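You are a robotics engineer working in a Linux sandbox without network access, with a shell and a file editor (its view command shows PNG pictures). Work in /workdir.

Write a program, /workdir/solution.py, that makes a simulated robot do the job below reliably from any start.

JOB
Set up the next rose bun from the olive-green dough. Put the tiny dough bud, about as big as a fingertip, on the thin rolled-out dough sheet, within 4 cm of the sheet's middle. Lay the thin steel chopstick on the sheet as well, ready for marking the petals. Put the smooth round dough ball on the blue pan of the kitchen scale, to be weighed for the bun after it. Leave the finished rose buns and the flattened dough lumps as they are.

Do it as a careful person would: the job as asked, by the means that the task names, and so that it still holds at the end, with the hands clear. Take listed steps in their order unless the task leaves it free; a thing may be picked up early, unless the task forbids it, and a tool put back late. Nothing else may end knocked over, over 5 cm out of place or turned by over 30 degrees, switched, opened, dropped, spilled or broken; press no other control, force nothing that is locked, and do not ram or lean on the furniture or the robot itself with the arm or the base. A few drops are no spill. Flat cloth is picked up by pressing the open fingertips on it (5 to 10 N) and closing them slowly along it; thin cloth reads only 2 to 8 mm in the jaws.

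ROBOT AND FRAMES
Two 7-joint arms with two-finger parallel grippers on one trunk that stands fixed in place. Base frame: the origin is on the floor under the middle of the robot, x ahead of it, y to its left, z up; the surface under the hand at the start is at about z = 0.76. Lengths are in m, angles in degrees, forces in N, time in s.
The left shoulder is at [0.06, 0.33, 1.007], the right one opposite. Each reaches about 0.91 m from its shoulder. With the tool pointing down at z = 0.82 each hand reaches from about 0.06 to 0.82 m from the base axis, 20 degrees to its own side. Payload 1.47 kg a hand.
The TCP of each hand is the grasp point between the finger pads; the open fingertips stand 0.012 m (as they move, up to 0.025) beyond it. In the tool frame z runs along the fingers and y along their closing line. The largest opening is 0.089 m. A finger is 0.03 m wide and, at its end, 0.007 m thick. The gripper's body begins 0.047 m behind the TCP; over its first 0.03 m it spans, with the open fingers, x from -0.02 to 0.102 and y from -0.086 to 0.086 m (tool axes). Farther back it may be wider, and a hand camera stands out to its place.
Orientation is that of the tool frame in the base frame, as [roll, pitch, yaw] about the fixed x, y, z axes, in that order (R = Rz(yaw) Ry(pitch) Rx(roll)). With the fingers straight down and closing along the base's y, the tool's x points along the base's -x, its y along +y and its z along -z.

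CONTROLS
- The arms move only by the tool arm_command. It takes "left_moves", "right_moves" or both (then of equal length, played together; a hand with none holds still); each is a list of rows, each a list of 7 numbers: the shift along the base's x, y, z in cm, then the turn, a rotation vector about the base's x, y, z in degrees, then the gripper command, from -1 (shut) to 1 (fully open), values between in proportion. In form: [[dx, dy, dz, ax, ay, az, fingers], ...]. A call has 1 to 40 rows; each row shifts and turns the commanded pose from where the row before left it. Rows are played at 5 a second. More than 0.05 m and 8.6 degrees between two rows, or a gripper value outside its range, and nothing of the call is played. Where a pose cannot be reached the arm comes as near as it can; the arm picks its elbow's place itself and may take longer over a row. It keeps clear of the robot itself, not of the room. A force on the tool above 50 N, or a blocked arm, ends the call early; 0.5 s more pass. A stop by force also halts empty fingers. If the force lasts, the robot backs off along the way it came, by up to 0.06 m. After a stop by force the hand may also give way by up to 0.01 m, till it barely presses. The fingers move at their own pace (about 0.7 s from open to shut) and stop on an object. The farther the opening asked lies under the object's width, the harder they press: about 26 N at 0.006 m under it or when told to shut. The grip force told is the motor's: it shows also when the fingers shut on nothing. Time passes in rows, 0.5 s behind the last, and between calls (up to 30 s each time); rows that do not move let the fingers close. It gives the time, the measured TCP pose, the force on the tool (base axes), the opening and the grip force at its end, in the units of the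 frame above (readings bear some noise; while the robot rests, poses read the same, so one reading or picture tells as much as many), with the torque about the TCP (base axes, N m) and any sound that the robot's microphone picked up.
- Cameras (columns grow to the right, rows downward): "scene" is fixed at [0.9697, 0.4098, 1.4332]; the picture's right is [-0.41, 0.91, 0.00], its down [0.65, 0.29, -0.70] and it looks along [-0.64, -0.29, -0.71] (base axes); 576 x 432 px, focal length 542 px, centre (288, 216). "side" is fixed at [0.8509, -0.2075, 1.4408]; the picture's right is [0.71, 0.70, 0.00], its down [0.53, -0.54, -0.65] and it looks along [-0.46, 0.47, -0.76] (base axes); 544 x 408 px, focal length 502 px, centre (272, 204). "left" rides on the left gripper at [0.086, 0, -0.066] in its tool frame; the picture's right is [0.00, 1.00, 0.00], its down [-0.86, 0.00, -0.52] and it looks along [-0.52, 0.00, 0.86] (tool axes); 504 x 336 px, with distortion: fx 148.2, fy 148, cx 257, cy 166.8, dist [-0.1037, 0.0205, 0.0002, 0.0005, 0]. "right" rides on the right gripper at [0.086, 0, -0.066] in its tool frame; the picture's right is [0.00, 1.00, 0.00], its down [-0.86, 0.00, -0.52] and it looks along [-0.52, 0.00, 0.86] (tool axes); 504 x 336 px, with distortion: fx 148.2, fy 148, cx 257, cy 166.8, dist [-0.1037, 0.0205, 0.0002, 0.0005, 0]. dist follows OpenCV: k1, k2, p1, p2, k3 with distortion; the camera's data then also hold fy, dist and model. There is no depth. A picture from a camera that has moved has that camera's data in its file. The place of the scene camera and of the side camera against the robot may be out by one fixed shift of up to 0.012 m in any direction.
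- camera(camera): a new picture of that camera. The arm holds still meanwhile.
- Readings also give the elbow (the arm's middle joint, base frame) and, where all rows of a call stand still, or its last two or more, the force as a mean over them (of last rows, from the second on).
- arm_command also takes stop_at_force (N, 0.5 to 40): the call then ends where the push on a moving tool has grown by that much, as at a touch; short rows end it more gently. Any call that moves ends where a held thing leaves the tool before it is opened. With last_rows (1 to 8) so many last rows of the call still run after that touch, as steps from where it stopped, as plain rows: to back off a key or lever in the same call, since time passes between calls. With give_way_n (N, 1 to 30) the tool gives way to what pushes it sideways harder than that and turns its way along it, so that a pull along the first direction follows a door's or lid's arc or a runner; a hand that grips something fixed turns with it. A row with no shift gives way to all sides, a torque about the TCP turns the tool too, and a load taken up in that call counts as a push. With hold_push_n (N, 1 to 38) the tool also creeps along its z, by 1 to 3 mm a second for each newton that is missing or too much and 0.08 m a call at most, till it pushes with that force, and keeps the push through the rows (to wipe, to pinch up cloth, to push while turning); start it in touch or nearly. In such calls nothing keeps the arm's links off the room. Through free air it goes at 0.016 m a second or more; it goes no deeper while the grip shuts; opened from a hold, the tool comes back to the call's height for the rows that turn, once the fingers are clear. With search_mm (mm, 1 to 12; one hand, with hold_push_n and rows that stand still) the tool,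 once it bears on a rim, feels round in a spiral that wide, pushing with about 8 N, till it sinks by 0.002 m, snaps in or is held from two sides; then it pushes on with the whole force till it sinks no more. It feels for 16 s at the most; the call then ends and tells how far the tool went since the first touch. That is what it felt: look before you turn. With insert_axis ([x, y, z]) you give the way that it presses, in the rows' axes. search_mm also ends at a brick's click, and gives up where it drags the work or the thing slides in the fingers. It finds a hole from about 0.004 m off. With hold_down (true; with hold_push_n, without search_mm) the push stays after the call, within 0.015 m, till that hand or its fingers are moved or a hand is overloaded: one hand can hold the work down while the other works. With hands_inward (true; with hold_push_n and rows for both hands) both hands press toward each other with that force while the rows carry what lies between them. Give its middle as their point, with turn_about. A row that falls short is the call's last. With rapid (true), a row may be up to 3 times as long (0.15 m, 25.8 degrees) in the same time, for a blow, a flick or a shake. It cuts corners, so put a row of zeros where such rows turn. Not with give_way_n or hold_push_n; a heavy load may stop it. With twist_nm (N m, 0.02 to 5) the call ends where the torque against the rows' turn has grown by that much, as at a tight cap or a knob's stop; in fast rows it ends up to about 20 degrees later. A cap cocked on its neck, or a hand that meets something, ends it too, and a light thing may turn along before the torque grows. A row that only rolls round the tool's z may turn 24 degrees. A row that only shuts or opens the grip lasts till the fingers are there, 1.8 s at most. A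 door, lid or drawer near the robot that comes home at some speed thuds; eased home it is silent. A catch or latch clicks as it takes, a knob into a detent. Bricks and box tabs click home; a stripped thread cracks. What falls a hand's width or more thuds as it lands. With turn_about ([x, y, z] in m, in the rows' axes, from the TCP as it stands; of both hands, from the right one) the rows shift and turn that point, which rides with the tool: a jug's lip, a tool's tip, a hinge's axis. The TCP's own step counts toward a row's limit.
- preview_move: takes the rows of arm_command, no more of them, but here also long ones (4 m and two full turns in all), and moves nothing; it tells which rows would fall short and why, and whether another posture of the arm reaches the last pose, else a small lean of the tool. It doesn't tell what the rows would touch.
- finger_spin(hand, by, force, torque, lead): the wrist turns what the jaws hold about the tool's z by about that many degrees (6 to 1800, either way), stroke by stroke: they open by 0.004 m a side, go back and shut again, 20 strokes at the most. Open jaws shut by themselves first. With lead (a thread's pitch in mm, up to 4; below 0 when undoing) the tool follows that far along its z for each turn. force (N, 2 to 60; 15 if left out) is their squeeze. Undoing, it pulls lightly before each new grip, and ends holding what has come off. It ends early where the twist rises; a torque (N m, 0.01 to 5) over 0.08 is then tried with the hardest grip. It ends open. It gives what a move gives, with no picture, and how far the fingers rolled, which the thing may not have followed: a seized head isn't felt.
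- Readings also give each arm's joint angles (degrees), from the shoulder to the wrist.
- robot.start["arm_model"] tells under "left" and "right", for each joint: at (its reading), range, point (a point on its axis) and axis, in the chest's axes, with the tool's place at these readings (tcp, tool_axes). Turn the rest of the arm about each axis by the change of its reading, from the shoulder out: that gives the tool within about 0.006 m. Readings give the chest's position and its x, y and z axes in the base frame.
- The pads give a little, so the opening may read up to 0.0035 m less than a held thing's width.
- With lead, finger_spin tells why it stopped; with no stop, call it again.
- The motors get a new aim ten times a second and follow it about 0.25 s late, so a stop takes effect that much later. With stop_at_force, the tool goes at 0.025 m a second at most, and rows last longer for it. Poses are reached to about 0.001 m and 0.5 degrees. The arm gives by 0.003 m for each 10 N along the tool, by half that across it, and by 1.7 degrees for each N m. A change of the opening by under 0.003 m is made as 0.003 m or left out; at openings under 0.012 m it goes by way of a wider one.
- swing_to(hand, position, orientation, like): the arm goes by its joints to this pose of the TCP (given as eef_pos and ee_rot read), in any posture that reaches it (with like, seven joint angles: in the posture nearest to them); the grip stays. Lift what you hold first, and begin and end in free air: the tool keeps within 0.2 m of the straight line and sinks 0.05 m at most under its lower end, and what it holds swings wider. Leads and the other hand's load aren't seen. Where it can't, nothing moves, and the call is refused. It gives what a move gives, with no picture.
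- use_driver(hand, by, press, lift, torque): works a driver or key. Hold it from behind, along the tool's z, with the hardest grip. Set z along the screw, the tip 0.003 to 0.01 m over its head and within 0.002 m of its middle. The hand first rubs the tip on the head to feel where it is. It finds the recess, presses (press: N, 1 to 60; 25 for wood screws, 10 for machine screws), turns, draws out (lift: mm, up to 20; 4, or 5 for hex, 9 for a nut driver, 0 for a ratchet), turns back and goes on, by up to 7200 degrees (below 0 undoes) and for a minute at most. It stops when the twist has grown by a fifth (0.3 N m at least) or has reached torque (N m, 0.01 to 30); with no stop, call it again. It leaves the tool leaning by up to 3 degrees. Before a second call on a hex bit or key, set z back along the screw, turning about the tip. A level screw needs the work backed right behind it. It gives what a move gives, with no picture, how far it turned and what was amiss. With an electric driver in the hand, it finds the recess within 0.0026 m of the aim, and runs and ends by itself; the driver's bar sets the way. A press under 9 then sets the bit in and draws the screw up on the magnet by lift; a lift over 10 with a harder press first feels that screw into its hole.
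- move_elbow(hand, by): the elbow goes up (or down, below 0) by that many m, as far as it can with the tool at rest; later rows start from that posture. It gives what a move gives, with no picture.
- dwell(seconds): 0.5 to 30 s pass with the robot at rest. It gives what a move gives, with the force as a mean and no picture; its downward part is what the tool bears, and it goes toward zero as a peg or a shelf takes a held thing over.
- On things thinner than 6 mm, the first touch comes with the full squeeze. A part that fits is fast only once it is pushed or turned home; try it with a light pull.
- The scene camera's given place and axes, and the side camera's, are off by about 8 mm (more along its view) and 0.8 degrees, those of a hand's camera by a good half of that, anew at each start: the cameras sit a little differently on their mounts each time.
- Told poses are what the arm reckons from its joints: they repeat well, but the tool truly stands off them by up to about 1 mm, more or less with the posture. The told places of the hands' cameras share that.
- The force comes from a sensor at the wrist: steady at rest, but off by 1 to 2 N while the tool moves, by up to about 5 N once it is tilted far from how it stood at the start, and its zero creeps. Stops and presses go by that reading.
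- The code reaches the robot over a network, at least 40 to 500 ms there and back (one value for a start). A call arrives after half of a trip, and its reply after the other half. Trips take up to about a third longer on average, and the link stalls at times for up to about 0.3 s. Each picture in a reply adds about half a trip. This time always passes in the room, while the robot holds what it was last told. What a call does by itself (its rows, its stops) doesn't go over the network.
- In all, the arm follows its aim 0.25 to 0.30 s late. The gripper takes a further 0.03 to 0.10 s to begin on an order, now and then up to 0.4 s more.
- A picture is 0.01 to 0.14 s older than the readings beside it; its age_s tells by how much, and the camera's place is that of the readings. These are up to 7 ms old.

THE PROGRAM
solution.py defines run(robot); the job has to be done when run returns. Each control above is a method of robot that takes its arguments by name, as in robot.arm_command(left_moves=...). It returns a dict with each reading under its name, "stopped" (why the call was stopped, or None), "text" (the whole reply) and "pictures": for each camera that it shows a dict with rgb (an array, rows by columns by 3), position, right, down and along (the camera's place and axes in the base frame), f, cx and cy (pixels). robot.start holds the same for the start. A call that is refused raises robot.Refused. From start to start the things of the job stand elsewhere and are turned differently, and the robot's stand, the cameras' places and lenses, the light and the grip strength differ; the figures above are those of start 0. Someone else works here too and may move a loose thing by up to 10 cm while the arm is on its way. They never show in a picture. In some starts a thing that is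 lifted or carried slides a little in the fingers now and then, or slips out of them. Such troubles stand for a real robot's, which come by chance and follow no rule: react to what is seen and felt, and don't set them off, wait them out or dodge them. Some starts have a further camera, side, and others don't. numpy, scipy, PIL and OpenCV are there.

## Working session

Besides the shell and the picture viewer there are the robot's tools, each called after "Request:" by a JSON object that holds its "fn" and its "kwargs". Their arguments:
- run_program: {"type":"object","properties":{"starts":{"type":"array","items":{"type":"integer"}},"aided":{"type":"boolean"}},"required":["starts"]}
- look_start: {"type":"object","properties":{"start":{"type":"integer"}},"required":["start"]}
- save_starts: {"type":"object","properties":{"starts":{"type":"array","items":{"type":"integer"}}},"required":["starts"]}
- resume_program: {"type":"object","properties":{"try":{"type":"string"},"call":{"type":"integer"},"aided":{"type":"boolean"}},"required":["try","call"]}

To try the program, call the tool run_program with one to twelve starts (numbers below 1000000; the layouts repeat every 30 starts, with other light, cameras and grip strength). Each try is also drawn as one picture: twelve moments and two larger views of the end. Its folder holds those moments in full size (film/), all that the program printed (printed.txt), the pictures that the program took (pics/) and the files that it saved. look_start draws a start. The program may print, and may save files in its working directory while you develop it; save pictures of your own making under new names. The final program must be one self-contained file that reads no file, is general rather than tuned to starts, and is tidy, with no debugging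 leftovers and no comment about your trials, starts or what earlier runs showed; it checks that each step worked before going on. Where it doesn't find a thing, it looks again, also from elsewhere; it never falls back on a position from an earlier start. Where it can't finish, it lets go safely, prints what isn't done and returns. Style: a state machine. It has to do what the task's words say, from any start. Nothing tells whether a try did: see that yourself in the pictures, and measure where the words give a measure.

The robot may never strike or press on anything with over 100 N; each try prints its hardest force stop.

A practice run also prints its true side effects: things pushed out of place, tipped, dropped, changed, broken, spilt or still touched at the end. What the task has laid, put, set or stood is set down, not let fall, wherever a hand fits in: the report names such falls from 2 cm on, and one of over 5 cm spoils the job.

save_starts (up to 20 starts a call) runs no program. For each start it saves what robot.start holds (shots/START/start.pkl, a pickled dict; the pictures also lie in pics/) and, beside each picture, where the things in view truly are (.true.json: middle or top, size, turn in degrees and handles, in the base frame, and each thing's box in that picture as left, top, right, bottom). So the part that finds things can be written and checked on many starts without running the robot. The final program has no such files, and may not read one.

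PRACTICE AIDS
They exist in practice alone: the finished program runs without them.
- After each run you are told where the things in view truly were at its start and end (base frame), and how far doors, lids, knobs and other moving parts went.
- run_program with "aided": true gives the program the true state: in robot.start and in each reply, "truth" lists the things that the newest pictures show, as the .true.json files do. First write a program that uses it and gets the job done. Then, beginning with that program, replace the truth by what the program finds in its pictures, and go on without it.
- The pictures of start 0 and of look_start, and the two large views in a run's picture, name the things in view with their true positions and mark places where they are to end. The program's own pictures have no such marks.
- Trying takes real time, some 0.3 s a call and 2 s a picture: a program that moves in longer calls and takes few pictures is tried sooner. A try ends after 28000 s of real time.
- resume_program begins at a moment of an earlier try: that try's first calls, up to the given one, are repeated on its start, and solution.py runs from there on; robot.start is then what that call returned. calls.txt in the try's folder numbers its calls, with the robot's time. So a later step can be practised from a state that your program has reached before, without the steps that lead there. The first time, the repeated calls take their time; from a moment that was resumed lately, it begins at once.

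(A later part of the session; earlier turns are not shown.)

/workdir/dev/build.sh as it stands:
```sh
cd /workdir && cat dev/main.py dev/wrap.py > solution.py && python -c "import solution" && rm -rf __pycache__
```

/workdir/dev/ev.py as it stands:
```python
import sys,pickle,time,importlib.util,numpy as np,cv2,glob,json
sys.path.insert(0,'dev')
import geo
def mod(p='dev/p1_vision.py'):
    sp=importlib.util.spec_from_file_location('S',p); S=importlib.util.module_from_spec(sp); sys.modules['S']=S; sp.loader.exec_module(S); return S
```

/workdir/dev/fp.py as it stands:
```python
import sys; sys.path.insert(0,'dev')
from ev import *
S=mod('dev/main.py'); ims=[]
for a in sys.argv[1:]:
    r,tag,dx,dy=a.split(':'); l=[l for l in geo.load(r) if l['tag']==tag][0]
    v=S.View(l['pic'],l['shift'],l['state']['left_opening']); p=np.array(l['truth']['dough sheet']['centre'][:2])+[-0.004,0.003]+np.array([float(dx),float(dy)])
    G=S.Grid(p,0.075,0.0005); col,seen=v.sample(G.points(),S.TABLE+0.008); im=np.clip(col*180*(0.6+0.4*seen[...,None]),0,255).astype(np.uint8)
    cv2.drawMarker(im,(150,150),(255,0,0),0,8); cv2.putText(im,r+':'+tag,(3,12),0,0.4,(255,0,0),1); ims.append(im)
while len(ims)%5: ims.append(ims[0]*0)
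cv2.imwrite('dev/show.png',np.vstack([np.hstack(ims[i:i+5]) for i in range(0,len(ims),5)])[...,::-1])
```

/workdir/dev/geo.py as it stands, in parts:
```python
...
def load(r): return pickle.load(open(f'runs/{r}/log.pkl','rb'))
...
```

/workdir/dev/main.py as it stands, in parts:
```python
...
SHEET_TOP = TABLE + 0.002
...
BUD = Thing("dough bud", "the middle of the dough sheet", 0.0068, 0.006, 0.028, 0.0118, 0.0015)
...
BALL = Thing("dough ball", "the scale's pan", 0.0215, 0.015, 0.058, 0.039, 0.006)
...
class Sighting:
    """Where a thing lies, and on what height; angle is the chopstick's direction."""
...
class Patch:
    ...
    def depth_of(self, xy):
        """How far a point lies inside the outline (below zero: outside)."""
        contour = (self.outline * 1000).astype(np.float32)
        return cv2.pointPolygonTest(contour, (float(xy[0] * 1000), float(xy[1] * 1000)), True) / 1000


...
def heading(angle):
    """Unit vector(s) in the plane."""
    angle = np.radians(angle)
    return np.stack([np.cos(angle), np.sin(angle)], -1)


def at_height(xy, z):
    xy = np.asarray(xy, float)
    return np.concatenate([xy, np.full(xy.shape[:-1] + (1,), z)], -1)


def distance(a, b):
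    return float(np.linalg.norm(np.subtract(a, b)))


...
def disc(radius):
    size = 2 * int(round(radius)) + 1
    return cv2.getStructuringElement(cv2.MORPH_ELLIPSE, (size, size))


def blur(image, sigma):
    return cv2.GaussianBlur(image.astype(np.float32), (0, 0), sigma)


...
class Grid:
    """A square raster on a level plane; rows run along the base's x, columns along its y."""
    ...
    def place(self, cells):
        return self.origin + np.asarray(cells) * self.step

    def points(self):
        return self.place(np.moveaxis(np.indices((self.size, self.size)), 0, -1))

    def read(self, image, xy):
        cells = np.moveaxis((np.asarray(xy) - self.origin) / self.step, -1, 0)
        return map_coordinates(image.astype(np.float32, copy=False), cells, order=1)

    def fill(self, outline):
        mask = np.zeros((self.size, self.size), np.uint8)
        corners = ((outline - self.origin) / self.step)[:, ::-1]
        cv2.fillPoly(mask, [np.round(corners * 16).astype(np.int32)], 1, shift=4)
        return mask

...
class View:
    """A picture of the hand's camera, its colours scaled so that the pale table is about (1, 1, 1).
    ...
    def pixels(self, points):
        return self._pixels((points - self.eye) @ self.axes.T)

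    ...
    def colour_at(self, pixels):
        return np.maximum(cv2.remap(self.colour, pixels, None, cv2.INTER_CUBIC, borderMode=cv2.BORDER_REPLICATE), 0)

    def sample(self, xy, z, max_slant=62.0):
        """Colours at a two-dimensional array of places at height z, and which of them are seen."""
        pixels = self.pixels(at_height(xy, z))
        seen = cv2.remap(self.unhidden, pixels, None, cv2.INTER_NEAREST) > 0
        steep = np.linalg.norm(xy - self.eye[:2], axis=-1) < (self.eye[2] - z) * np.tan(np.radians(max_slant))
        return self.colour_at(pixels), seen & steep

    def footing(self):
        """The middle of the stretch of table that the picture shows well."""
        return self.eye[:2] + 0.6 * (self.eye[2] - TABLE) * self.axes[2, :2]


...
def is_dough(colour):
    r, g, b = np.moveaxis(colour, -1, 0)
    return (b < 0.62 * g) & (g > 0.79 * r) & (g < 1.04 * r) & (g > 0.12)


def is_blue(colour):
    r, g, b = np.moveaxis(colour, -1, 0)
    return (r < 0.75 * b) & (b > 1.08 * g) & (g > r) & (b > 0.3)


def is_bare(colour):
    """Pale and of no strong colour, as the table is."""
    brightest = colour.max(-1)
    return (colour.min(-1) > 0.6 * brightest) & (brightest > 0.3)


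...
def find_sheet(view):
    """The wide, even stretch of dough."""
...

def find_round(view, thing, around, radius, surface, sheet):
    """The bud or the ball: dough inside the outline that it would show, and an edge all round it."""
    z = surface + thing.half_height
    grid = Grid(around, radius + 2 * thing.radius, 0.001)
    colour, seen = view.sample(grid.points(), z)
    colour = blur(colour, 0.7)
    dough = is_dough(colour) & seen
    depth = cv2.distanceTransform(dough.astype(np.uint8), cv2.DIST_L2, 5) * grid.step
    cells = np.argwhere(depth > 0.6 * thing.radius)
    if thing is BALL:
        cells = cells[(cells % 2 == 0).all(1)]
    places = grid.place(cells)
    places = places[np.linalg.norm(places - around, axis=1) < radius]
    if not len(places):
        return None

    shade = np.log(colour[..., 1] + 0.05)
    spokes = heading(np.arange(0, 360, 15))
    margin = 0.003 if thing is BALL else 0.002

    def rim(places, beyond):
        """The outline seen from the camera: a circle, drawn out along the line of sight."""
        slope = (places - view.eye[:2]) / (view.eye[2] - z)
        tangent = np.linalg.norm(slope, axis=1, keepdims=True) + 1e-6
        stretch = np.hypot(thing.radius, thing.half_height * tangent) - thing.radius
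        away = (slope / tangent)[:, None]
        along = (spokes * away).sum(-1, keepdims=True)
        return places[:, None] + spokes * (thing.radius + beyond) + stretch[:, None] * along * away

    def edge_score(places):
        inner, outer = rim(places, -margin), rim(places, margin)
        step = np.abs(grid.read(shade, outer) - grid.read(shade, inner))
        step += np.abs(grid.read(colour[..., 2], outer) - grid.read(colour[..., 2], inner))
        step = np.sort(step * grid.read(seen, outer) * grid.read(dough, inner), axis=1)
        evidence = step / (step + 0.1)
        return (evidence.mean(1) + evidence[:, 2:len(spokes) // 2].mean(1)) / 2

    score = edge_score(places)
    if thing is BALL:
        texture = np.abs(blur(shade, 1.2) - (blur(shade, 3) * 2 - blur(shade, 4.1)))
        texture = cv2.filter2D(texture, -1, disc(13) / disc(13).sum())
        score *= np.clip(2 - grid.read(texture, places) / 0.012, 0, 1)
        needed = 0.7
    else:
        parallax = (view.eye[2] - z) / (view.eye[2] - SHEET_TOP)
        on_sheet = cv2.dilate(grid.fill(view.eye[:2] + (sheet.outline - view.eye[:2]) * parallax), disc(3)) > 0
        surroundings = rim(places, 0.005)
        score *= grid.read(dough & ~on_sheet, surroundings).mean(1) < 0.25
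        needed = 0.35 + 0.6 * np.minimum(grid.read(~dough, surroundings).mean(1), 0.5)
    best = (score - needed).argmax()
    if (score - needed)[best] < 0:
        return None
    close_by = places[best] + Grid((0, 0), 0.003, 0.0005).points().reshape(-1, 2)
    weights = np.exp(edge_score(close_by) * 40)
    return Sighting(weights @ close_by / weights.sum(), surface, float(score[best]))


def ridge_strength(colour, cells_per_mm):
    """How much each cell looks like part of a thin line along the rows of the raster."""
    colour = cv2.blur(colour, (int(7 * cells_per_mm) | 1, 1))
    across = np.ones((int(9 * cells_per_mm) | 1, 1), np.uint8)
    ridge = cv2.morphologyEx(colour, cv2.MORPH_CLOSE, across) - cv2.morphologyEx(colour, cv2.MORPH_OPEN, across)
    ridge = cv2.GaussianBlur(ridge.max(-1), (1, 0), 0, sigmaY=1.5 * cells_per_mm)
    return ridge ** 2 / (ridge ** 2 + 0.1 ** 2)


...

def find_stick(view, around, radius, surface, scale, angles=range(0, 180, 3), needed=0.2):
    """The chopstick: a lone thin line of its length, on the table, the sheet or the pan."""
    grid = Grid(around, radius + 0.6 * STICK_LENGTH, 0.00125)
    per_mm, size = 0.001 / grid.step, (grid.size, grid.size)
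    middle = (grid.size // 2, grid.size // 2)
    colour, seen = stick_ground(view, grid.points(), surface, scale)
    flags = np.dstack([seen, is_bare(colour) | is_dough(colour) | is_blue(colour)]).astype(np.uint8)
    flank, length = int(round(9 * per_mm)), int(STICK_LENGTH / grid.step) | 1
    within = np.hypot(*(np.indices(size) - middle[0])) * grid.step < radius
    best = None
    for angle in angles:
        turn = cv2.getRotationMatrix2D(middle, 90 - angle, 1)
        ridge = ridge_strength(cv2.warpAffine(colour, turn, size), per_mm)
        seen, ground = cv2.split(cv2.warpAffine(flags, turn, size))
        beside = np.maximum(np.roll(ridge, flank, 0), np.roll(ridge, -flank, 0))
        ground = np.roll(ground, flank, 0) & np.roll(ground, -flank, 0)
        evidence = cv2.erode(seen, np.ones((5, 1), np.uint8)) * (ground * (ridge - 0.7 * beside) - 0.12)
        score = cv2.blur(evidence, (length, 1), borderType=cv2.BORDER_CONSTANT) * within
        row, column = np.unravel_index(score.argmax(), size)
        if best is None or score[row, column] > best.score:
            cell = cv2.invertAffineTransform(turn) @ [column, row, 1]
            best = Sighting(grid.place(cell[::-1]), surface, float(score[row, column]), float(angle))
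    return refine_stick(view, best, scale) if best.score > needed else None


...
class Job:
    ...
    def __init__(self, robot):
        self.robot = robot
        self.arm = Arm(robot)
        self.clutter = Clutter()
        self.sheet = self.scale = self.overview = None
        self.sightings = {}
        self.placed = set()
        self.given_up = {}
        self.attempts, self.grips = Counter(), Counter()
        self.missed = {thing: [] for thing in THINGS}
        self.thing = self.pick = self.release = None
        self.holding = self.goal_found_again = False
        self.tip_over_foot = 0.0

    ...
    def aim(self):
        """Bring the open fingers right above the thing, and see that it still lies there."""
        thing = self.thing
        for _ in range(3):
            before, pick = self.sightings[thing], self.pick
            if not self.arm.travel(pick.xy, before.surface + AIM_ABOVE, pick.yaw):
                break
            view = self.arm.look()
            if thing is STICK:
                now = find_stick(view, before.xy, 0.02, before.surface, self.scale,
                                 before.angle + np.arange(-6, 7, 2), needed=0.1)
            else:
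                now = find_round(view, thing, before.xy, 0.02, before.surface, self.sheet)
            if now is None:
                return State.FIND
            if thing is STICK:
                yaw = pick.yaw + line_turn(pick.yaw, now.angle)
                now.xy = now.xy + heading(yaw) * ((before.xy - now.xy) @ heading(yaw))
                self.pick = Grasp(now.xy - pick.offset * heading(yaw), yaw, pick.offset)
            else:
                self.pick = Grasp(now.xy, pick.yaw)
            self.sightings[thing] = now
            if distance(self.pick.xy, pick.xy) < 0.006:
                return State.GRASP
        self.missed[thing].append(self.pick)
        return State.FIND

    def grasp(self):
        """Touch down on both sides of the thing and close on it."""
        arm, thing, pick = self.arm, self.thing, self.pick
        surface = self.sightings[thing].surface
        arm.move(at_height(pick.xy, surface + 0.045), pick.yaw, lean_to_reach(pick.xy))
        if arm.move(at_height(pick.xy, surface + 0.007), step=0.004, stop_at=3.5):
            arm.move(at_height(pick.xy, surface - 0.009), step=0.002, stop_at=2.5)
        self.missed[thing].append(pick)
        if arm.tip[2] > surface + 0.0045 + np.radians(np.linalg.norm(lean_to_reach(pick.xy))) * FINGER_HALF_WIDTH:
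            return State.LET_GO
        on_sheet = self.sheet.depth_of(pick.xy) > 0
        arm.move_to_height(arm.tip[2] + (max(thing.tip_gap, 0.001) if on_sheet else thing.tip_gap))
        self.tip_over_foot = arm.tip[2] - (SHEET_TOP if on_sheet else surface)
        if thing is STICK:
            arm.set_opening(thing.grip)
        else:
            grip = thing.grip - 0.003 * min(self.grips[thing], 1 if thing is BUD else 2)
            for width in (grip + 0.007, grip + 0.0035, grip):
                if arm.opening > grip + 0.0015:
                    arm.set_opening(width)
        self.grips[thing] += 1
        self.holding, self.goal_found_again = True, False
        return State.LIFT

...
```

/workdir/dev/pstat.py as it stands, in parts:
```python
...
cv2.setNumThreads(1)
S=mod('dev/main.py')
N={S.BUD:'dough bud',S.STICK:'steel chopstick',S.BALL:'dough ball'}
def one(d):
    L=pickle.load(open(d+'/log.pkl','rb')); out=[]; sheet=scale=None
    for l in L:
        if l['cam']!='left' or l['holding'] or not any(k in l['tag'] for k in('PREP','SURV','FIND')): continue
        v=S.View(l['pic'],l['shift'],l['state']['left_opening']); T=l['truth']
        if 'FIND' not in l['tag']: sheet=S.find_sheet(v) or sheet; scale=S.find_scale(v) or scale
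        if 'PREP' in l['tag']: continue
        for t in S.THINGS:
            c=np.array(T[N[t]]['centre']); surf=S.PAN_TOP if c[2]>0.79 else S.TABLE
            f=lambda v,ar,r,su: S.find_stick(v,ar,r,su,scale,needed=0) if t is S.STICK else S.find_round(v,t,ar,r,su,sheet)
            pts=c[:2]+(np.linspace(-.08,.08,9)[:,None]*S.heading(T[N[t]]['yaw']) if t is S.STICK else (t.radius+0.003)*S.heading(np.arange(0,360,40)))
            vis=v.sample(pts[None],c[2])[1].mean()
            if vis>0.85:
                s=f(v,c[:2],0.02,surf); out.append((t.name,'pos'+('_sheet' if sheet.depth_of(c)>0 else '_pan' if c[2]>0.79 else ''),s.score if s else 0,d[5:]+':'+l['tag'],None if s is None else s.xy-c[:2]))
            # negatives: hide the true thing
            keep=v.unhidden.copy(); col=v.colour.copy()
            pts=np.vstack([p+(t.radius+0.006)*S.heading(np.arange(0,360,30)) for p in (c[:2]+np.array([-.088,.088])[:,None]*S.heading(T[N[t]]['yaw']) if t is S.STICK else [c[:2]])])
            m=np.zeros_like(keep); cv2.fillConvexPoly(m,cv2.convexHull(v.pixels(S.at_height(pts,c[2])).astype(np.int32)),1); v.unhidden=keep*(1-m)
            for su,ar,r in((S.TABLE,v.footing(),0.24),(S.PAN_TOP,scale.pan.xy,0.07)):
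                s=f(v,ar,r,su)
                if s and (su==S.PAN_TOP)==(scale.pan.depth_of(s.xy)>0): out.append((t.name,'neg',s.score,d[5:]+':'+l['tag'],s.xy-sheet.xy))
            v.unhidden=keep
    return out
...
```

View /workdir/dev/show.png

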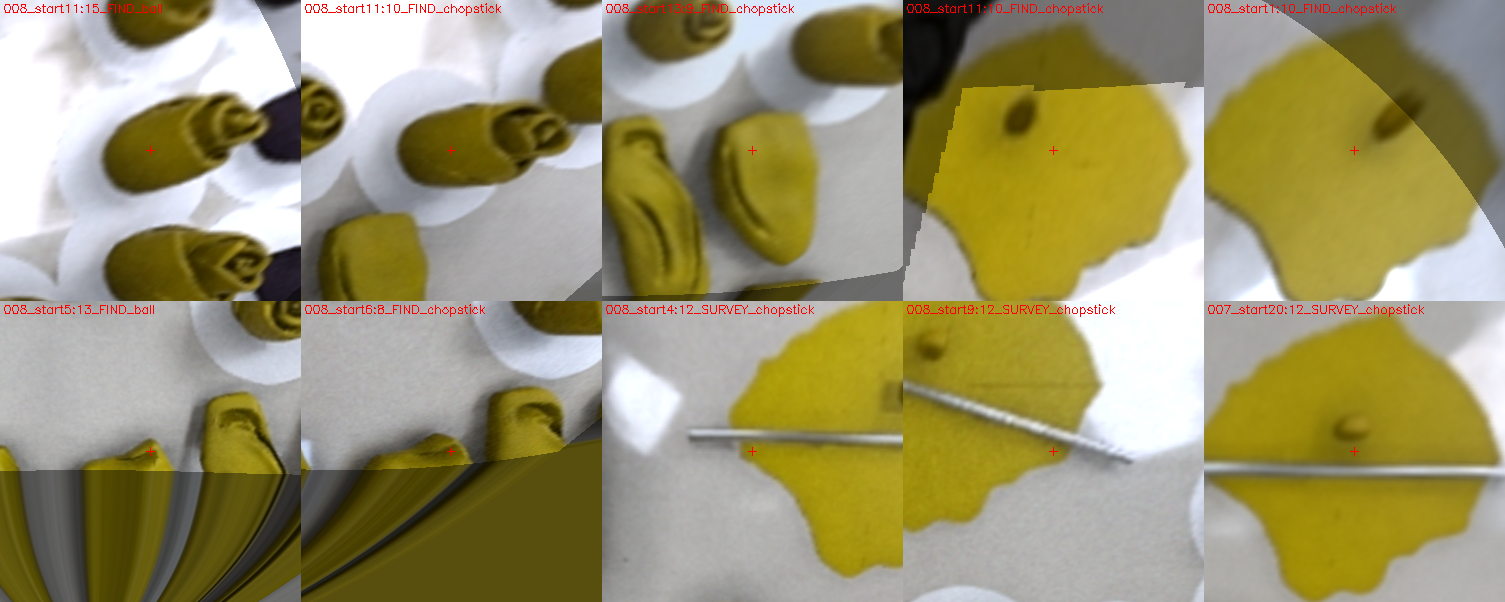

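```bash
cd /workdir && python - <<'E'
s=open('dev/main.py').read()
a=s.index("def find_round("); b=s.index("def ridge_strength(")
s=s[:a]+'''def find_round(view, thing, around, radius, surface, sheet):
    """The bud or the ball: dough inside the outline that it would show, and an edge all round it."""
    z = surface + thing.half_height
    grid = Grid(around, radius + 2 * thing.radius + 0.008, 0.001)
    colour, seen = view.sample(grid.points(), z)
    colour = blur(colour, 0.7)
    dough = is_dough(colour) & seen
    depth = cv2.distanceTransform(dough.astype(np.uint8), cv2.DIST_L2, 5) * grid.step
    cells = np.argwhere(depth > 0.6 * thing.radius)
    if thing is BALL:
        cells = cells[(cells % 2 == 0).all(1)]
    places = grid.place(cells)
    places = places[(np.linalg.norm(places - around, axis=1) < radius) & (view.slant(places, z) < 47)]
    if not len(places):
        return None

    shade = np.log(colour[..., 1] + 0.05)
    spokes = heading(np.arange(0, 360, 15))
    margin = 0.005 if thing is BALL else 0.002

    def rim(places, beyond):
        """The outline seen from the camera: a circle, drawn out along the line of sight."""
        slope = (places - view.eye[:2]) / (view.eye[2] - z)
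        tangent = np.linalg.norm(slope, axis=1, keepdims=True) + 1e-6
        stretch = np.hypot(thing.radius, thing.half_height * tangent) - thing.radius
        away = (slope / tangent)[:, None]
        along = (spokes * away).sum(-1, keepdims=True)
        return places[:, None] + spokes * (thing.radius + beyond) + stretch[:, None] * along * away

    def edge_score(places, margin):
        inner, outer = rim(places, -margin), rim(places, margin)
        step = np.abs(grid.read(shade, outer) - grid.read(shade, inner))
        step += np.abs(grid.read(colour[..., 2], outer) - grid.read(colour[..., 2], inner))
        step = np.sort(step * grid.read(seen, outer) * grid.read(dough, inner), axis=1)
        evidence = step / (step + 0.1)
        return (evidence.mean(1) + evidence[:, 2:len(spokes) // 2].mean(1)) / 2

    parallax = (view.eye[2] - z) / (view.eye[2] - SHEET_TOP)
    on_sheet = cv2.dilate(grid.fill(view.eye[:2] + (sheet.outline - view.eye[:2]) * parallax), disc(3)) > 0
    surroundings = rim(places, 0.006)
    alone = grid.read((dough & ~on_sheet) | ~seen, surroundings).mean(1) < 0.2
    score = edge_score(places, margin) * alone
    if thing is BALL:
        texture = np.abs(blur(shade, 1.2) - (blur(shade, 3) * 2 - blur(shade, 4.1)))
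        texture = cv2.filter2D(texture, -1, disc(13) / disc(13).sum())
        score *= np.clip(2 - grid.read(texture, places) / 0.012, 0, 1)
    needed = 0.35 + 0.4 * np.minimum(grid.read(~dough, surroundings).mean(1) / 0.5, 1)
    best = (score - needed).argmax()
    if (score - needed)[best] < 0:
        return None
    close_by = places[best] + Grid((0, 0), 0.004, 0.0005).points().reshape(-1, 2)
    weights = np.exp((edge_score(close_by, margin) + edge_score(close_by, 0.002)) * 20)
    return Sighting(weights @ close_by / weights.sum(), surface, float(score[best]))


'''+s[b:]
s=s.replace('''        steep = np.linalg.norm(xy - self.eye[:2], axis=-1) < (self.eye[2] - z) * np.tan(np.radians(max_slant))
        return self.colour_at(pixels), seen & steep
''','''        return self.colour_at(pixels), seen & (self.slant(xy, z) < max_slant)

    def slant(self, xy, z):
        """The angle between the vertical and the line of sight to places at height z."""
        return np.degrees(np.arctan2(np.linalg.norm(xy - self.eye[:2], axis=-1), self.eye[2] - z))
''')
s=s.replace("angles=range(0, 180, 3), needed=0.2)","angles=range(0, 180, 3), needed=0.28)")
s=s.replace("flags = np.dstack([seen, is_bare(colour) | is_dough(colour) | is_blue(colour)]).astype(np.uint8)",
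"kind = np.select([is_blue(colour), is_bare(colour) | is_dough(colour)], [1, 2])\n    flags = np.dstack([seen, kind]).astype(np.uint8)")
s=s.replace("""        seen, ground = cv2.split(cv2.warpAffine(flags, turn, size))
""","""        seen, kind = cv2.split(cv2.warpAffine(flags, turn, size, flags=cv2.INTER_NEAREST))
""")
s=s.replace("""        ground = np.roll(ground, flank, 0) & np.roll(ground, -flank, 0)
        evidence = cv2.erode(seen, np.ones((5, 1), np.uint8)) * (ground * (ridge - 0.7 * beside) - 0.12)""",
"""        same_ground = (np.roll(kind, flank, 0) & np.roll(kind, -flank, 0)) > 0
        evidence = cv2.erode(seen, np.ones((5, 1), np.uint8)) * (same_ground * (ridge - 0.7 * beside) - 0.12)""")
open('dev/main.py','w').write(s)
E
sed -i 's/vis=v.sample(pts\[None\],c\[2\])\[1\].mean()/vis=v.sample(pts[None],c[2])[1].mean()*(t is S.STICK or v.slant(c[:2],c[2])<45)/' dev/pstat.py; time python dev/pstat.py 007 008
```

```text
('chopstick', 'neg') 178 [0.   0.   0.02 0.05 0.23] 
      0.23 008_start7:3_FIND_bud [-0.176 -0.219]
      0.23 008_start5:8_FIND_chopstick [ 0.05  -0.332]
      0.23 008_start2:8_FIND_chopstick [ 0.066 -0.327]
      0.22 008_start5:3_FIND_bud [-0.179 -0.222]
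      0.20 008_start1:3_FIND_bud [-0.175 -0.219]
('chopstick', 'pos') 27 [0.44 0.45 0.54 0.57 0.68] maxerr 19.2
      0.44 008_start6:7_SURVEY_bud [-0.002 -0.001]
      0.45 007_start20:2_SURVEY_ [-0.004  0.019]
      0.47 008_start6:2_SURVEY_ [-0.002 -0.001]
      0.48 007_start20:8_FIND_chopstick [-0.002 -0.001]
      0.48 008_start13:9_FIND_chopstick [ 0.    -0.001]
('chopstick', 'pos_sheet') 26 [0.46 0.56 0.59 0.63 0.73] maxerr 11.6
      0.46 008_start2:13_FIND_ball [-0.003  0.   ]
      0.56 008_start7:17_SURVEY_ball [-0.006 -0.   ]
      0.57 008_start1:14_SURVEY_chopstick [0.006 0.01 ]
      0.57 008_start1:19_SURVEY_ball [0.001 0.004]
      0.57 007_start12:19_SURVEY_ball [-0.001  0.002]
('dough ball', 'neg') 44 [0.36 0.37 0.41 0.46 0.9 ] 
      0.90 008_start11:9_FIND_chopstick [0.155 0.09 ]
      0.86 008_start9:13_FIND_ball [0.158 0.088]
      0.84 008_start14:14_FIND_ball [0.156 0.089]
      0.83 008_start2:13_FIND_ball [0.155 0.087]
      0.83 008_start1:15_FIND_ball [0.156 0.089]
('dough ball', 'pos') 69 [0.84 0.88 0.89 0.89 0.92] maxerr 3.7
      0.84 008_start11:10_FIND_chopstick [ 0.    -0.001]
      0.88 008_start11:7_SURVEY_bud [-0.    -0.001]
      0.88 008_start11:2_SURVEY_ [-0.    -0.001]
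      0.88 008_start11:8_FIND_chopstick [-0.    -0.001]
      0.88 007_start12:14_SURVEY_chopstick [-0.002  0.001]
('dough ball', 'pos_pan') 12 [0.9  0.9  0.91 0.91 0.92] maxerr 3.6
      0.90 008_start6:17_SURVEY_ball [-0.003 -0.001]
      0.90 008_start14:18_SURVEY_ball [0. 0.]
      0.90 007_start12:19_SURVEY_ball [-0.002  0.001]
      0.91 008_start5:17_SURVEY_ball [-0.002 -0.   ]
      0.91 008_start9:17_SURVEY_ball [-0.003  0.001]
('dough bud', 'neg') 8 [0.4  0.41 0.44 0.48 0.52] 
      0.52 008_start2:12_SURVEY_chopstick [ 0.021 -0.013]
      0.52 008_start14:18_SURVEY_ball [-0.011 -0.036]
      0.50 008_start7:12_SURVEY_chopstick [-0.021 -0.031]
      0.49 008_start2:17_SURVEY_ball [ 0.017 -0.02 ]
      0.46 008_start9:12_SURVEY_chopstick [ 0.009 -0.03 ]
('dough bud', 'pos') 24 [0.84 0.85 0.86 0.87 0.89] maxerr 4.3
      0.84 007_start20:3_FIND_bud [-0.002 -0.   ]
      0.85 008_start9:3_FIND_bud [-0.002  0.   ]
      0.85 008_start11:3_FIND_bud [-0.001 -0.001]
      0.86 008_start2:2_SURVEY_ [-0.001 -0.002]
      0.86 008_start13:2_SURVEY_ [ 0. -0.]
('dough bud', 'pos_sheet') 40 [0.56 0.59 0.65 0.72 0.82] maxerr 7.7
      0.56 007_start20:12_SURVEY_chopstick [-0.002  0.002]
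      0.58 007_start20:17_SURVEY_ball [-0.002  0.002]
      0.59 008_start11:8_FIND_chopstick [ 0.    -0.003]
      0.59 007_start20:7_SURVEY_bud [-0.002 -0.005]
      0.62 008_start7:7_SURVEY_bud [-0.003  0.002]
real	1m27.759s
user	2m47.240s
sys	0m5.350s
```

```bash
cd /workdir && python dev/fp.py 008_start11:9_FIND_chopstick:0.155:0.09 008_start9:13_FIND_ball:0.158:0.088 008_start14:14_FIND_ball:0.156:0.089 008_start2:13_FIND_ball:0.155:0.087 008_start1:15_FIND_ball:0.156:0.089 008_start11:9_FIND_chopstick:0.109:-0.079 008_start2:12_SURVEY_chopstick:0.021:-0.013 008_start14:18_SURVEY_ball:-0.011:-0.036 008_start7:12_SURVEY_chopstick:-0.021:-0.031 008_start9:12_SURVEY_chopstick:0.009:-0.03
```

```text
(no output)
```

View /workdir/dev/show.png

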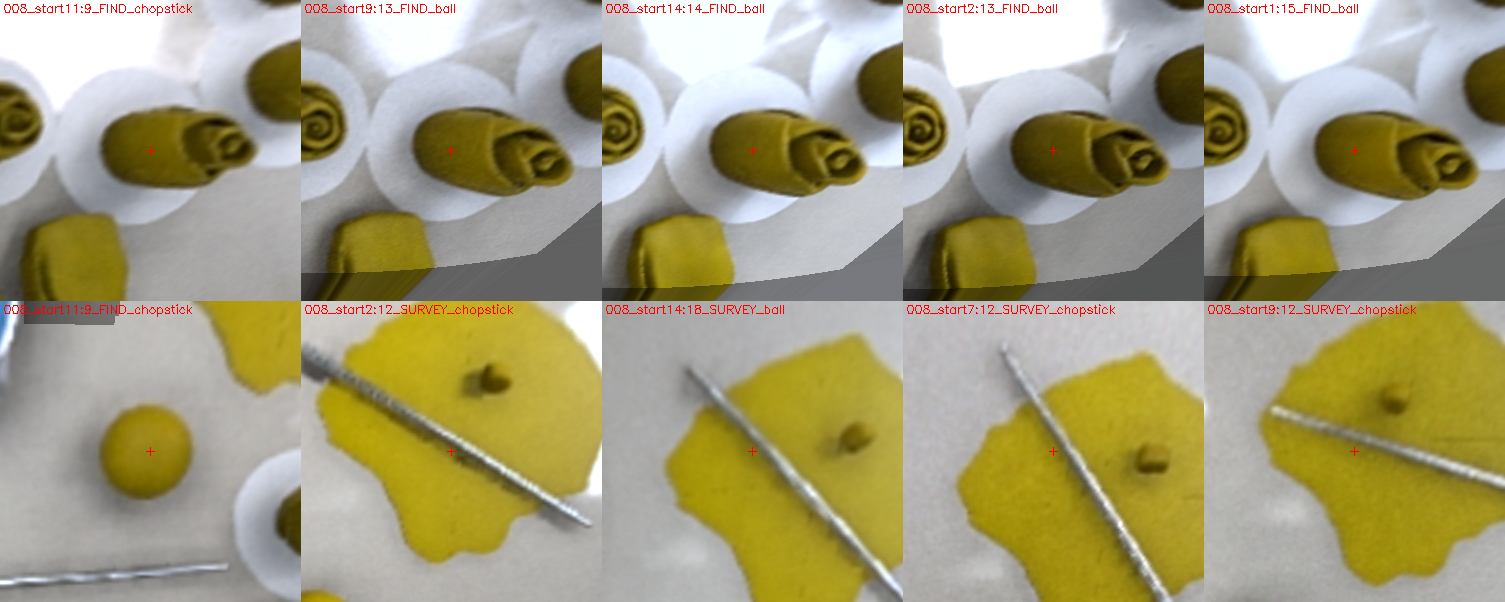

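```bash
cd /workdir && python - <<'E'
s=open('dev/main.py').read()
s=s.replace('''def find_round(view, thing, around, radius, surface, sheet):
    """The bud or the ball: dough inside the outline that it would show, and an edge all round it."""''',
'''def find_round(view, thing, around, radius, surface, sheet, needed=0.75):
    """The bud or the ball: dough inside the outline that it would show, and an edge all round it.

    Buns and lumps go on beyond that outline or show folds. On the sheet a fainter edge will do.
    """''')
s=s.replace('''    alone = grid.read((dough & ~on_sheet) | ~seen, surroundings).mean(1) < 0.2
    score = edge_score(places, margin) * alone
''','''    going_on = grid.read((dough & ~on_sheet) | ~seen, surroundings).mean(1)
    score = edge_score(places, margin) * (going_on < 0.2) * (1 - going_on * view.slant(places, z) / 25)
''')
s=s.replace("needed = 0.35 + 0.4 * np.minimum(grid.read(~dough, surroundings).mean(1) / 0.5, 1)",
"needed = np.interp(grid.read(~dough, surroundings).mean(1), [0, 0.5], [0.4, needed])")
s=s.replace("now = find_round(view, thing, before.xy, 0.02, before.surface, self.sheet)","now = find_round(view, thing, before.xy, 0.02, before.surface, self.sheet, needed=0.5)")
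open('dev/main.py','w').write(s)
E
cat > dev/rstat.py <<'E'
import sys; sys.path.insert(0,'dev')
from ev import *
from multiprocessing import Pool
import collections
cv2.setNumThreads(1)
S=mod('dev/main.py')
N={S.BUD:'dough bud',S.BALL:'dough ball'}
def one(d):
    L=pickle.load(open(d+'/log.pkl','rb')); out=[]; sheet=scale=None
    for l in L:
        if l['cam']!='left' or l['holding'] or not any(k in l['tag'] for k in('PREP','SURV','FIND','AIM')): continue
        v=S.View(l['pic'],l['shift'],l['state']['left_opening']); T=l['truth']
        if 'SURV' in l['tag'] or 'PREP' in l['tag']: sheet=S.find_sheet(v) or sheet
        if 'PREP' in l['tag']: continue
        for t in N:
            c=np.array(T[N[t]]['centre']); surf=S.PAN_TOP if c[2]>0.79 else S.TABLE
            f=lambda v,ar,r,su: S.find_round(v,t,ar,r,su,sheet,needed=0.45)
            pts=c[:2]+(t.radius+0.008)*S.heading(np.arange(0,360,40))
            vis=v.sample(pts[None],c[2])[1].mean()*(v.slant(c[:2],c[2])<45)
            if vis>0.95:
                s=f(v,c[:2],0.02,surf); out.append((t.name,'pos'+('_sheet' if sheet.depth_of(c)>0 else '_pan' if c[2]>0.79 else ''),s.score if s else 0,d[5:]+':'+l['tag'],None if s is None else s.xy-c[:2],0))
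            keep=v.unhidden.copy()
            pts=c[:2]+(t.radius+0.006)*S.heading(np.arange(0,360,30))
            m=np.zeros_like(keep); cv2.fillConvexPoly(m,cv2.convexHull(v.pixels(S.at_height(pts,c[2])).astype(np.int32)),1); v.unhidden=keep*(1-m)
            s=f(v,v.footing(),0.24,S.TABLE)
            if s: out.append((t.name,'neg'+('_sheet' if sheet.depth_of(s.xy)>0 else ''),s.score,d[5:]+':'+l['tag'],s.xy-sheet.xy,v.slant(s.xy,0.77)))
            v.unhidden=keep
    return out
if __name__=='__main__':
    D=[d for p in sys.argv[1:] for d in sorted(glob.glob('runs/%s*'%p))]
    R=sum(Pool(2).map(one,D),[]); G=collections.defaultdict(list)
    for r in R: G[r[:2]].append(r)
    for k in sorted(G):
        g=sorted(G[k],key=lambda r:r[2],reverse='neg' in k[1]); sc=[r[2] for r in g]
        print(k,len(g),np.round(np.percentile(sc,[0,5,25,50,100]),2), '' if 'neg' in k[1] else 'maxerr %.1f'%max(np.linalg.norm(r[4])*1e3 for r in g if r[4] is not None))
        for r in g[:6 if 'neg' in k[1] else 3]: print('      %.2f'%r[2],r[3],None if r[4] is None else np.round(r[4],3),'slant %.0f'%r[5])
E
time python dev/rstat.py 007 008; python - <<'E'
import pickle
for l in pickle.load(open('/workdir/runs/006_start10/log.pkl','rb')): print(l['tag'],l['cam'],list(l.keys())[:8], l['truth'].get('dough bud',{}).get('centre'),l['truth'].get('dough ball',{}).get('centre'))
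E
```

```text
('dough ball', 'neg') 2 [0.57 0.58 0.58 0.58 0.59] 
      0.59 008_start11:9_FIND_chopstick [0.155 0.09 ] slant 47
      0.57 008_start9:13_FIND_ball [0.158 0.088] slant 45
('dough ball', 'neg_sheet') 86 [0.44 0.45 0.48 0.52 0.76] 
      0.76 007_start12:19_SURVEY_ball [0.043 0.006] slant 24
      0.74 007_start12:14_SURVEY_chopstick [0.043 0.006] slant 24
      0.74 007_start12:15_FIND_ball [ 0.009 -0.056] slant 40
      0.73 008_start1:15_FIND_ball [ 0.008 -0.056] slant 41
      0.72 008_start14:14_FIND_ball [ 0.006 -0.056] slant 41
      0.72 008_start2:13_FIND_ball [ 0.058 -0.011] slant 36
('dough ball', 'pos') 79 [0.88 0.88 0.89 0.9  0.92] maxerr 3.7
      0.88 008_start11:7_SURVEY_bud [-0.    -0.001] slant 0
      0.88 008_start11:2_SURVEY_ [-0.    -0.001] slant 0
      0.88 008_start11:8_FIND_chopstick [-0.    -0.001] slant 0
('dough ball', 'pos_pan') 12 [0.9  0.9  0.91 0.91 0.92] maxerr 3.6
      0.90 008_start6:17_SURVEY_ball [-0.003 -0.001] slant 0
      0.90 008_start14:18_SURVEY_ball [0. 0.] slant 0
      0.90 007_start12:19_SURVEY_ball [-0.002  0.001] slant 0
('dough bud', 'neg') 1 [0.49 0.49 0.49 0.49 0.49] 
      0.49 008_start5:8_FIND_chopstick [ 0.226 -0.24 ] slant 17
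('dough bud', 'neg_sheet') 50 [0.45 0.45 0.48 0.55 0.72] 
      0.72 008_start4:12_SURVEY_chopstick [ 0.013 -0.066] slant 13
      0.70 008_start4:17_SURVEY_ball [ 0.013 -0.066] slant 13
      0.68 008_start9:12_SURVEY_chopstick [0.036 0.051] slant 33
      0.68 008_start9:13_FIND_ball [0.037 0.051] slant 46
      0.67 007_start20:17_SURVEY_ball [ 0.017 -0.06 ] slant 13
      0.66 008_start9:17_SURVEY_ball [0.037 0.05 ] slant 33
('dough bud', 'pos') 36 [0.84 0.85 0.86 0.87 0.9 ] maxerr 4.3
      0.84 007_start20:3_FIND_bud [-0.002 -0.   ] slant 0
      0.85 008_start9:3_FIND_bud [-0.002  0.   ] slant 0
      0.85 008_start11:3_FIND_bud [-0.001 -0.001] slant 0
('dough bud', 'pos_sheet') 41 [0.47 0.58 0.65 0.72 0.82] maxerr 11.2
      0.47 008_start7:9_AIM_chopstick [ 0.004 -0.01 ] slant 0
      0.56 007_start20:12_SURVEY_chopstick [-0.002  0.002] slant 0
      0.58 007_start20:17_SURVEY_ball [-0.002  0.002] slant 0
high left ['tag', 'cam', 'pic', 'state', 'truth', 'all'] [0.44, 0.13, 0.765] [0.64, 0.15, 0.774]
bud84 left ['tag', 'cam', 'pic', 'state', 'truth', 'all'] [0.44, 0.13, 0.765] [0.64, 0.15, 0.774]
budlift left ['tag', 'cam', 'pic', 'state', 'truth', 'all'] [0.441, 0.13, 0.778] [0.64, 0.15, 0.774]
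budover left ['tag', 'cam', 'pic', 'state', 'truth', 'all'] [0.521, 0.229, 0.778] [0.64, 0.15, 0.774]
budhard left ['tag', 'cam', 'pic', 'state', 'truth', 'all'] [0.522, 0.229, 0.775] [0.64, 0.15, 0.774]
budput left ['tag', 'cam', 'pic', 'state', 'truth', 'all'] [0.511, 0.237, 0.764] [0.64, 0.15, 0.774]
empty left ['tag', 'cam', 'pic', 'state', 'truth', 'all'] [0.511, 0.237, 0.764] [0.64, 0.15, 0.774]
ball84 left ['tag', 'cam', 'pic', 'state', 'truth', 'all'] [0.511, 0.237, 0.764] [0.64, 0.15, 0.774]
balllift left ['tag', 'cam', 'pic', 'state', 'truth', 'all'] [0.511, 0.237, 0.764] [0.64, 0.15, 0.817]
ballover left ['tag', 'cam', 'pic', 'state', 'truth', 'all'] [0.511, 0.237, 0.764] [0.547, 0.018, 0.816]
ballhard left ['tag', 'cam', 'pic', 'state', 'truth', 'all'] [0.511, 0.237, 0.764] [0.547, 0.018, 0.816]
ballput left ['tag', 'cam', 'pic', 'state', 'truth', 'all'] [0.511, 0.237, 0.764] [0.548, 0.018, 0.81]
real	0m21.620s
user	0m37.499s
sys	0m3.243s
```

```bash
cd /workdir && cat > dev/dome.py <<'E'
import sys; sys.path.insert(0,'dev')
from ev import *
S=mod('dev/main.py')
def dome(v,xy,z):
    g=S.Grid(xy,0.03,0.001); col,_=v.sample(g.points(),z); sh=np.log(S.blur(col,0.7)[...,1]+0.05)
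    sp=S.heading(np.arange(0,360,15)); out=[]
    for r in (0.014,0.0165):
        d=g.read(sh,xy+sp*r)-g.read(sh,xy+sp*0.004).mean(); out+= [-d.mean(),np.abs(d).mean(),np.median(np.abs(d))]
    return out
P=[];Nn=[]
for d in sorted(glob.glob('runs/00[78]*')):
    L=pickle.load(open(d+'/log.pkl','rb')); sheet=None
    for l in L:
        if l['cam']!='left' or l['holding'] or not any(k in l['tag'] for k in('PREP','SURV','FIND','AIM')): continue
        v=S.View(l['pic'],l['shift'],l['state']['left_opening']); T=l['truth']
        if 'SURV' in l['tag'] or 'PREP' in l['tag']: sheet=S.find_sheet(v) or sheet
        if 'PREP' in l['tag']: continue
        c=np.array(T['dough ball']['centre']); surf=S.PAN_TOP if c[2]>0.79 else S.TABLE
        s=S.find_round(v,S.BALL,c[:2],0.02,surf,sheet)
        if s: P.append(dome(v,s.xy,surf+0.015))
        s=S.find_round(v,S.BALL,sheet.xy,0.085,S.TABLE,sheet,needed=0.45)
        if s: Nn.append(dome(v,s.xy,S.TABLE+0.015)+[s.score])
np.set_printoptions(precision=3,suppress=True)
print(np.percentile(P,[0,5,50,100],axis=0)); print(np.percentile(Nn,[0,50,95,100],axis=0))
E
python dev/dome.py
```

```text
[[-0.071  0.051  0.048 -0.053  0.074  0.062]
 [-0.049  0.056  0.058 -0.03   0.083  0.077]
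 [ 0.05   0.109  0.11   0.085  0.135  0.117]
 [ 0.094  0.25   0.282  0.149  0.291  0.326]]
[[-0.008  0.009  0.006 -0.003  0.012  0.009  0.437]
 [ 0.007  0.019  0.017  0.012  0.026  0.023  0.517]
 [ 0.045  0.051  0.034  0.06   0.089  0.044  0.721]
 [ 0.115  0.123  0.061  0.1    0.111  0.055  0.755]]
```

```bash
cd /workdir && cat > dev/dome2.py <<'E'
import sys; sys.path.insert(0,'dev')
from ev import *
S=mod('dev/main.py')
def dome(v,xy,z):
    g=S.Grid(xy,0.03,0.001); col,_=v.sample(g.points(),z); sh=np.log(S.blur(col,0.7)[...,1]+0.05)
    sp=S.heading(np.arange(0,360,15)); out=[]
    for r in (0.003,0.004,0.0052):
        d=g.read(sh,xy+sp*r)-g.read(sh,xy[None]); out+= [np.median(np.abs(d)), np.subtract(*np.percentile(d,[75,25]))]
    return out
P=[];Nn=[]
for d in sorted(glob.glob('runs/00[78]*')):
    L=pickle.load(open(d+'/log.pkl','rb')); sheet=None
    for l in L:
        if l['cam']!='left' or l['holding'] or not any(k in l['tag'] for k in('PREP','SURV','FIND','AIM')): continue
        v=S.View(l['pic'],l['shift'],l['state']['left_opening']); T=l['truth']
        if 'SURV' in l['tag'] or 'PREP' in l['tag']: sheet=S.find_sheet(v) or sheet
        if 'PREP' in l['tag']: continue
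        c=np.array(T['dough bud']['centre']); surf=S.TABLE
        if sheet.depth_of(c)>0:
            s=S.find_round(v,S.BUD,c[:2],0.02,surf,sheet)
            if s and S.distance(s.xy,c[:2])<0.008: P.append(dome(v,s.xy,surf+0.006)+[s.score])
        pts=c[:2]+(0.013)*S.heading(np.arange(0,360,30))
        m=np.zeros_like(v.unhidden); cv2.fillConvexPoly(m,cv2.convexHull(v.pixels(S.at_height(pts,c[2])).astype(np.int32)),1); v.unhidden=v.unhidden*(1-m)
        s=S.find_round(v,S.BUD,sheet.xy,0.085,S.TABLE,sheet,needed=0.45)
        if s: Nn.append(dome(v,s.xy,S.TABLE+0.006)+[s.score])
np.set_printoptions(precision=3,suppress=True)
print(np.percentile(P,[0,5,50,100],axis=0)); print(np.percentile(Nn,[0,50,95,100],axis=0))
L=pickle.load(open('runs/006_start10/log.pkl','rb')); sheet=None
for l in L:
    v=S.View(l['pic'],np.zeros(3),l['state']['left_opening']); sheet=S.find_sheet(v) or sheet
    if l['tag'] in('budput','empty','ball84','ballput'):
        for t,n in((S.BUD,'dough bud'),(S.BALL,'dough ball')):
            c=np.array(l['truth'][n]['centre']); s=S.find_round(v,t,c[:2],0.03,S.PAN_TOP if c[2]>0.79 else S.TABLE,sheet); print(l['tag'],n,s,v.slant(c[:2],c[2]), s and t is S.BUD and np.array(dome(v,s.xy,0.766)))
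E
python dev/dome2.py
```

```text
[[0.034 0.066 0.017 0.051 0.041 0.048 0.564]
 [0.052 0.09  0.039 0.109 0.049 0.073 0.589]
 [0.108 0.258 0.121 0.28  0.15  0.224 0.72 ]
 [0.219 0.41  0.242 0.428 0.285 0.505 0.82 ]]
[[0.003 0.009 0.004 0.009 0.006 0.008 0.446]
 [0.021 0.039 0.028 0.057 0.042 0.1   0.552]
 [0.056 0.144 0.078 0.19  0.1   0.243 0.676]
 [0.097 0.185 0.121 0.227 0.132 0.319 0.717]]
budput dough bud Sighting(xy=array([0.52 , 0.247]), surface=0.76, score=0.5607829689979553, angle=0.0) 33.12102462802336 [0.017 0.032 0.021 0.045 0.033 0.066]
budput dough ball None 31.709316472600246 None
empty dough bud Sighting(xy=array([0.52 , 0.247]), surface=0.76, score=0.5394963622093201, angle=0.0) 33.12102462802336 [0.015 0.028 0.021 0.041 0.035 0.066]
empty dough ball None 31.709316472600246 None
ball84 dough bud None 58.68612137096563 None
ball84 dough ball Sighting(xy=array([0.645, 0.152]), surface=0.76, score=0.916815996170044, angle=0.0) 33.14378319966187 False
ballput dough bud None 52.16441142978797 None
ballput dough ball None 29.799187678572125 None
```

```bash
cd /workdir && python - <<'E'
import sys; sys.path.insert(0,'dev')
from ev import *
S=mod('dev/main.py')
L=pickle.load(open('runs/006_start10/log.pkl','rb')); ims=[]
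for l in L:
    print(l['tag'],l['state']['left_opening'])
    v=S.View(l['pic'],np.zeros(3),l['state']['left_opening'])
    if l['tag'] in('budput','ball84','ballput'):
        c=np.array(l['truth']['dough bud' if 'bud' in l['tag'] else 'dough ball']['centre'])
        G=S.Grid(c,0.06,0.0003); col,seen=v.sample(G.points(),c[2]); ims.append(np.clip(col*180*(0.6+0.4*seen[...,None]),0,255).astype(np.uint8))
cv2.imwrite('dev/show.png',np.hstack(ims)[...,::-1])
E
```

```text
high 0.0888
bud84 0.0304
budlift 0.0088
budover 0.0088
budhard 0.0052
budput 0.024
empty 0.006
ball84 0.0584
balllift 0.0336
ballover 0.0336
ballhard 0.0292
ballput 0.06
```

View /workdir/dev/show.png

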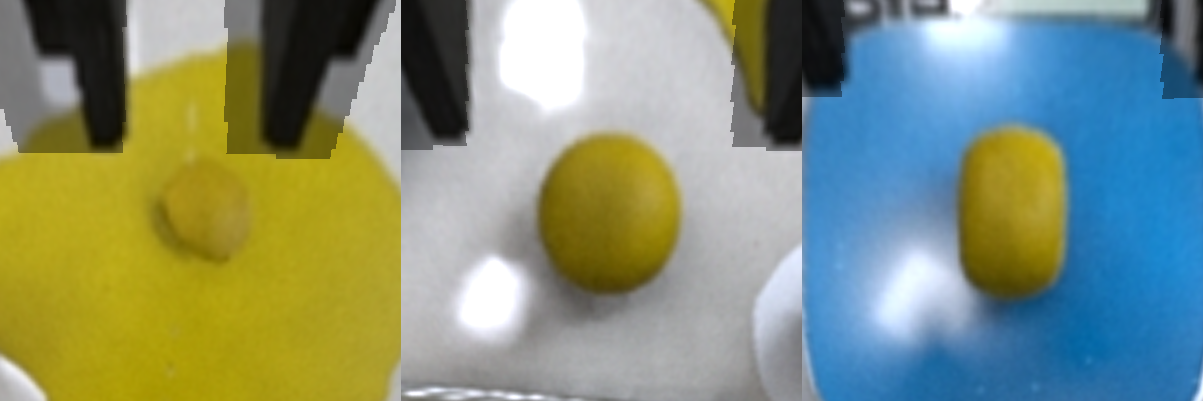

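```bash
cd /workdir && python - <<'E'
s=open('dev/main.py').read()
s=s.replace('''        score *= np.clip(2 - grid.read(texture, places) / 0.012, 0, 1)
''','''        score *= np.clip(2 - grid.read(texture, places) / 0.012, 0, 1)
        relief = np.median(np.abs(grid.read(shade, rim(places, -margin)) - grid.read(shade, places)[:, None]), 1)
        score *= np.maximum(np.clip(relief / 0.03 - 1, 0, 1), 1 - grid.read(on_sheet, places))
''')
s=s.replace("needed = np.interp(grid.read(~dough, surroundings).mean(1), [0, 0.5], [0.4, needed])",
"needed = np.interp(grid.read(~dough & ~is_blue(colour), surroundings).mean(1), [0, 0.5], [0.4, needed])")
s=s.replace("Buns and lumps go on beyond that outline or show folds. On the sheet a fainter edge will do.","Buns and lumps go on beyond that outline or show folds. On sheet and pan a fainter edge will do.")
s=s.replace("grip = thing.grip - 0.003 * min(self.grips[thing], 1 if thing is BUD else 2)","grip = thing.grip - (0.003 if thing in self.gripped else 0.0)")
s=s.replace("self.attempts, self.grips = Counter(), Counter()","self.attempts = Counter()\n        self.gripped = set()")
s=s.replace("self.grips[thing] += 1","self.gripped.add(thing)")
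open('dev/main.py','w').write(s)
E
python dev/rstat.py 007 008 | grep -A3 "ball"; sh dev/build.sh
```

```text
('dough ball', 'neg') 3 [0.57 0.58 0.58 0.59 0.63] 
      0.63 008_start2:13_FIND_ball [0.155 0.087] slant 45
      0.59 008_start11:9_FIND_chopstick [0.155 0.09 ] slant 47
      0.57 008_start9:13_FIND_ball [0.158 0.088] slant 45
('dough ball', 'neg_sheet') 45 [0.42 0.43 0.47 0.52 0.74] 
      0.74 007_start12:15_FIND_ball [ 0.009 -0.056] slant 40
      0.74 007_start12:14_SURVEY_chopstick [0.043 0.006] slant 24
      0.72 008_start14:14_FIND_ball [ 0.006 -0.056] slant 41
      0.72 008_start1:15_FIND_ball [ 0.007 -0.057] slant 41
      0.72 007_start12:19_SURVEY_ball [0.044 0.006] slant 24
      0.69 008_start14:13_SURVEY_chopstick [-0.    -0.055] slant 19
('dough ball', 'pos') 79 [0.88 0.88 0.89 0.9  0.92] maxerr 3.7
      0.88 008_start11:7_SURVEY_bud [-0.    -0.001] slant 0
      0.88 008_start11:2_SURVEY_ [-0.    -0.001] slant 0
      0.88 008_start11:8_FIND_chopstick [-0.    -0.001] slant 0
('dough ball', 'pos_pan') 12 [0.9  0.9  0.91 0.91 0.91] maxerr 3.6
      0.90 008_start6:17_SURVEY_ball [-0.003 -0.001] slant 0
      0.90 008_start14:18_SURVEY_ball [0. 0.] slant 0
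      0.90 007_start12:19_SURVEY_ball [-0.002  0.001] slant 0
('dough bud', 'neg') 1 [0.49 0.49 0.49 0.49 0.49] 
      0.49 008_start5:8_FIND_chopstick [ 0.226 -0.24 ] slant 17
('dough bud', 'neg_sheet') 50 [0.45 0.45 0.48 0.55 0.72] 
--
      0.70 008_start4:17_SURVEY_ball [ 0.013 -0.066] slant 13
      0.68 008_start9:12_SURVEY_chopstick [0.036 0.051] slant 33
      0.68 008_start9:13_FIND_ball [0.037 0.051] slant 46
      0.67 007_start20:17_SURVEY_ball [ 0.017 -0.06 ] slant 13
      0.66 008_start9:17_SURVEY_ball [0.037 0.05 ] slant 33
('dough bud', 'pos') 36 [0.84 0.85 0.86 0.87 0.9 ] maxerr 4.3
      0.84 007_start20:3_FIND_bud [-0.002 -0.   ] slant 0
      0.85 008_start9:3_FIND_bud [-0.002  0.   ] slant 0
--
      0.58 007_start20:17_SURVEY_ball [-0.002  0.002] slant 0
```

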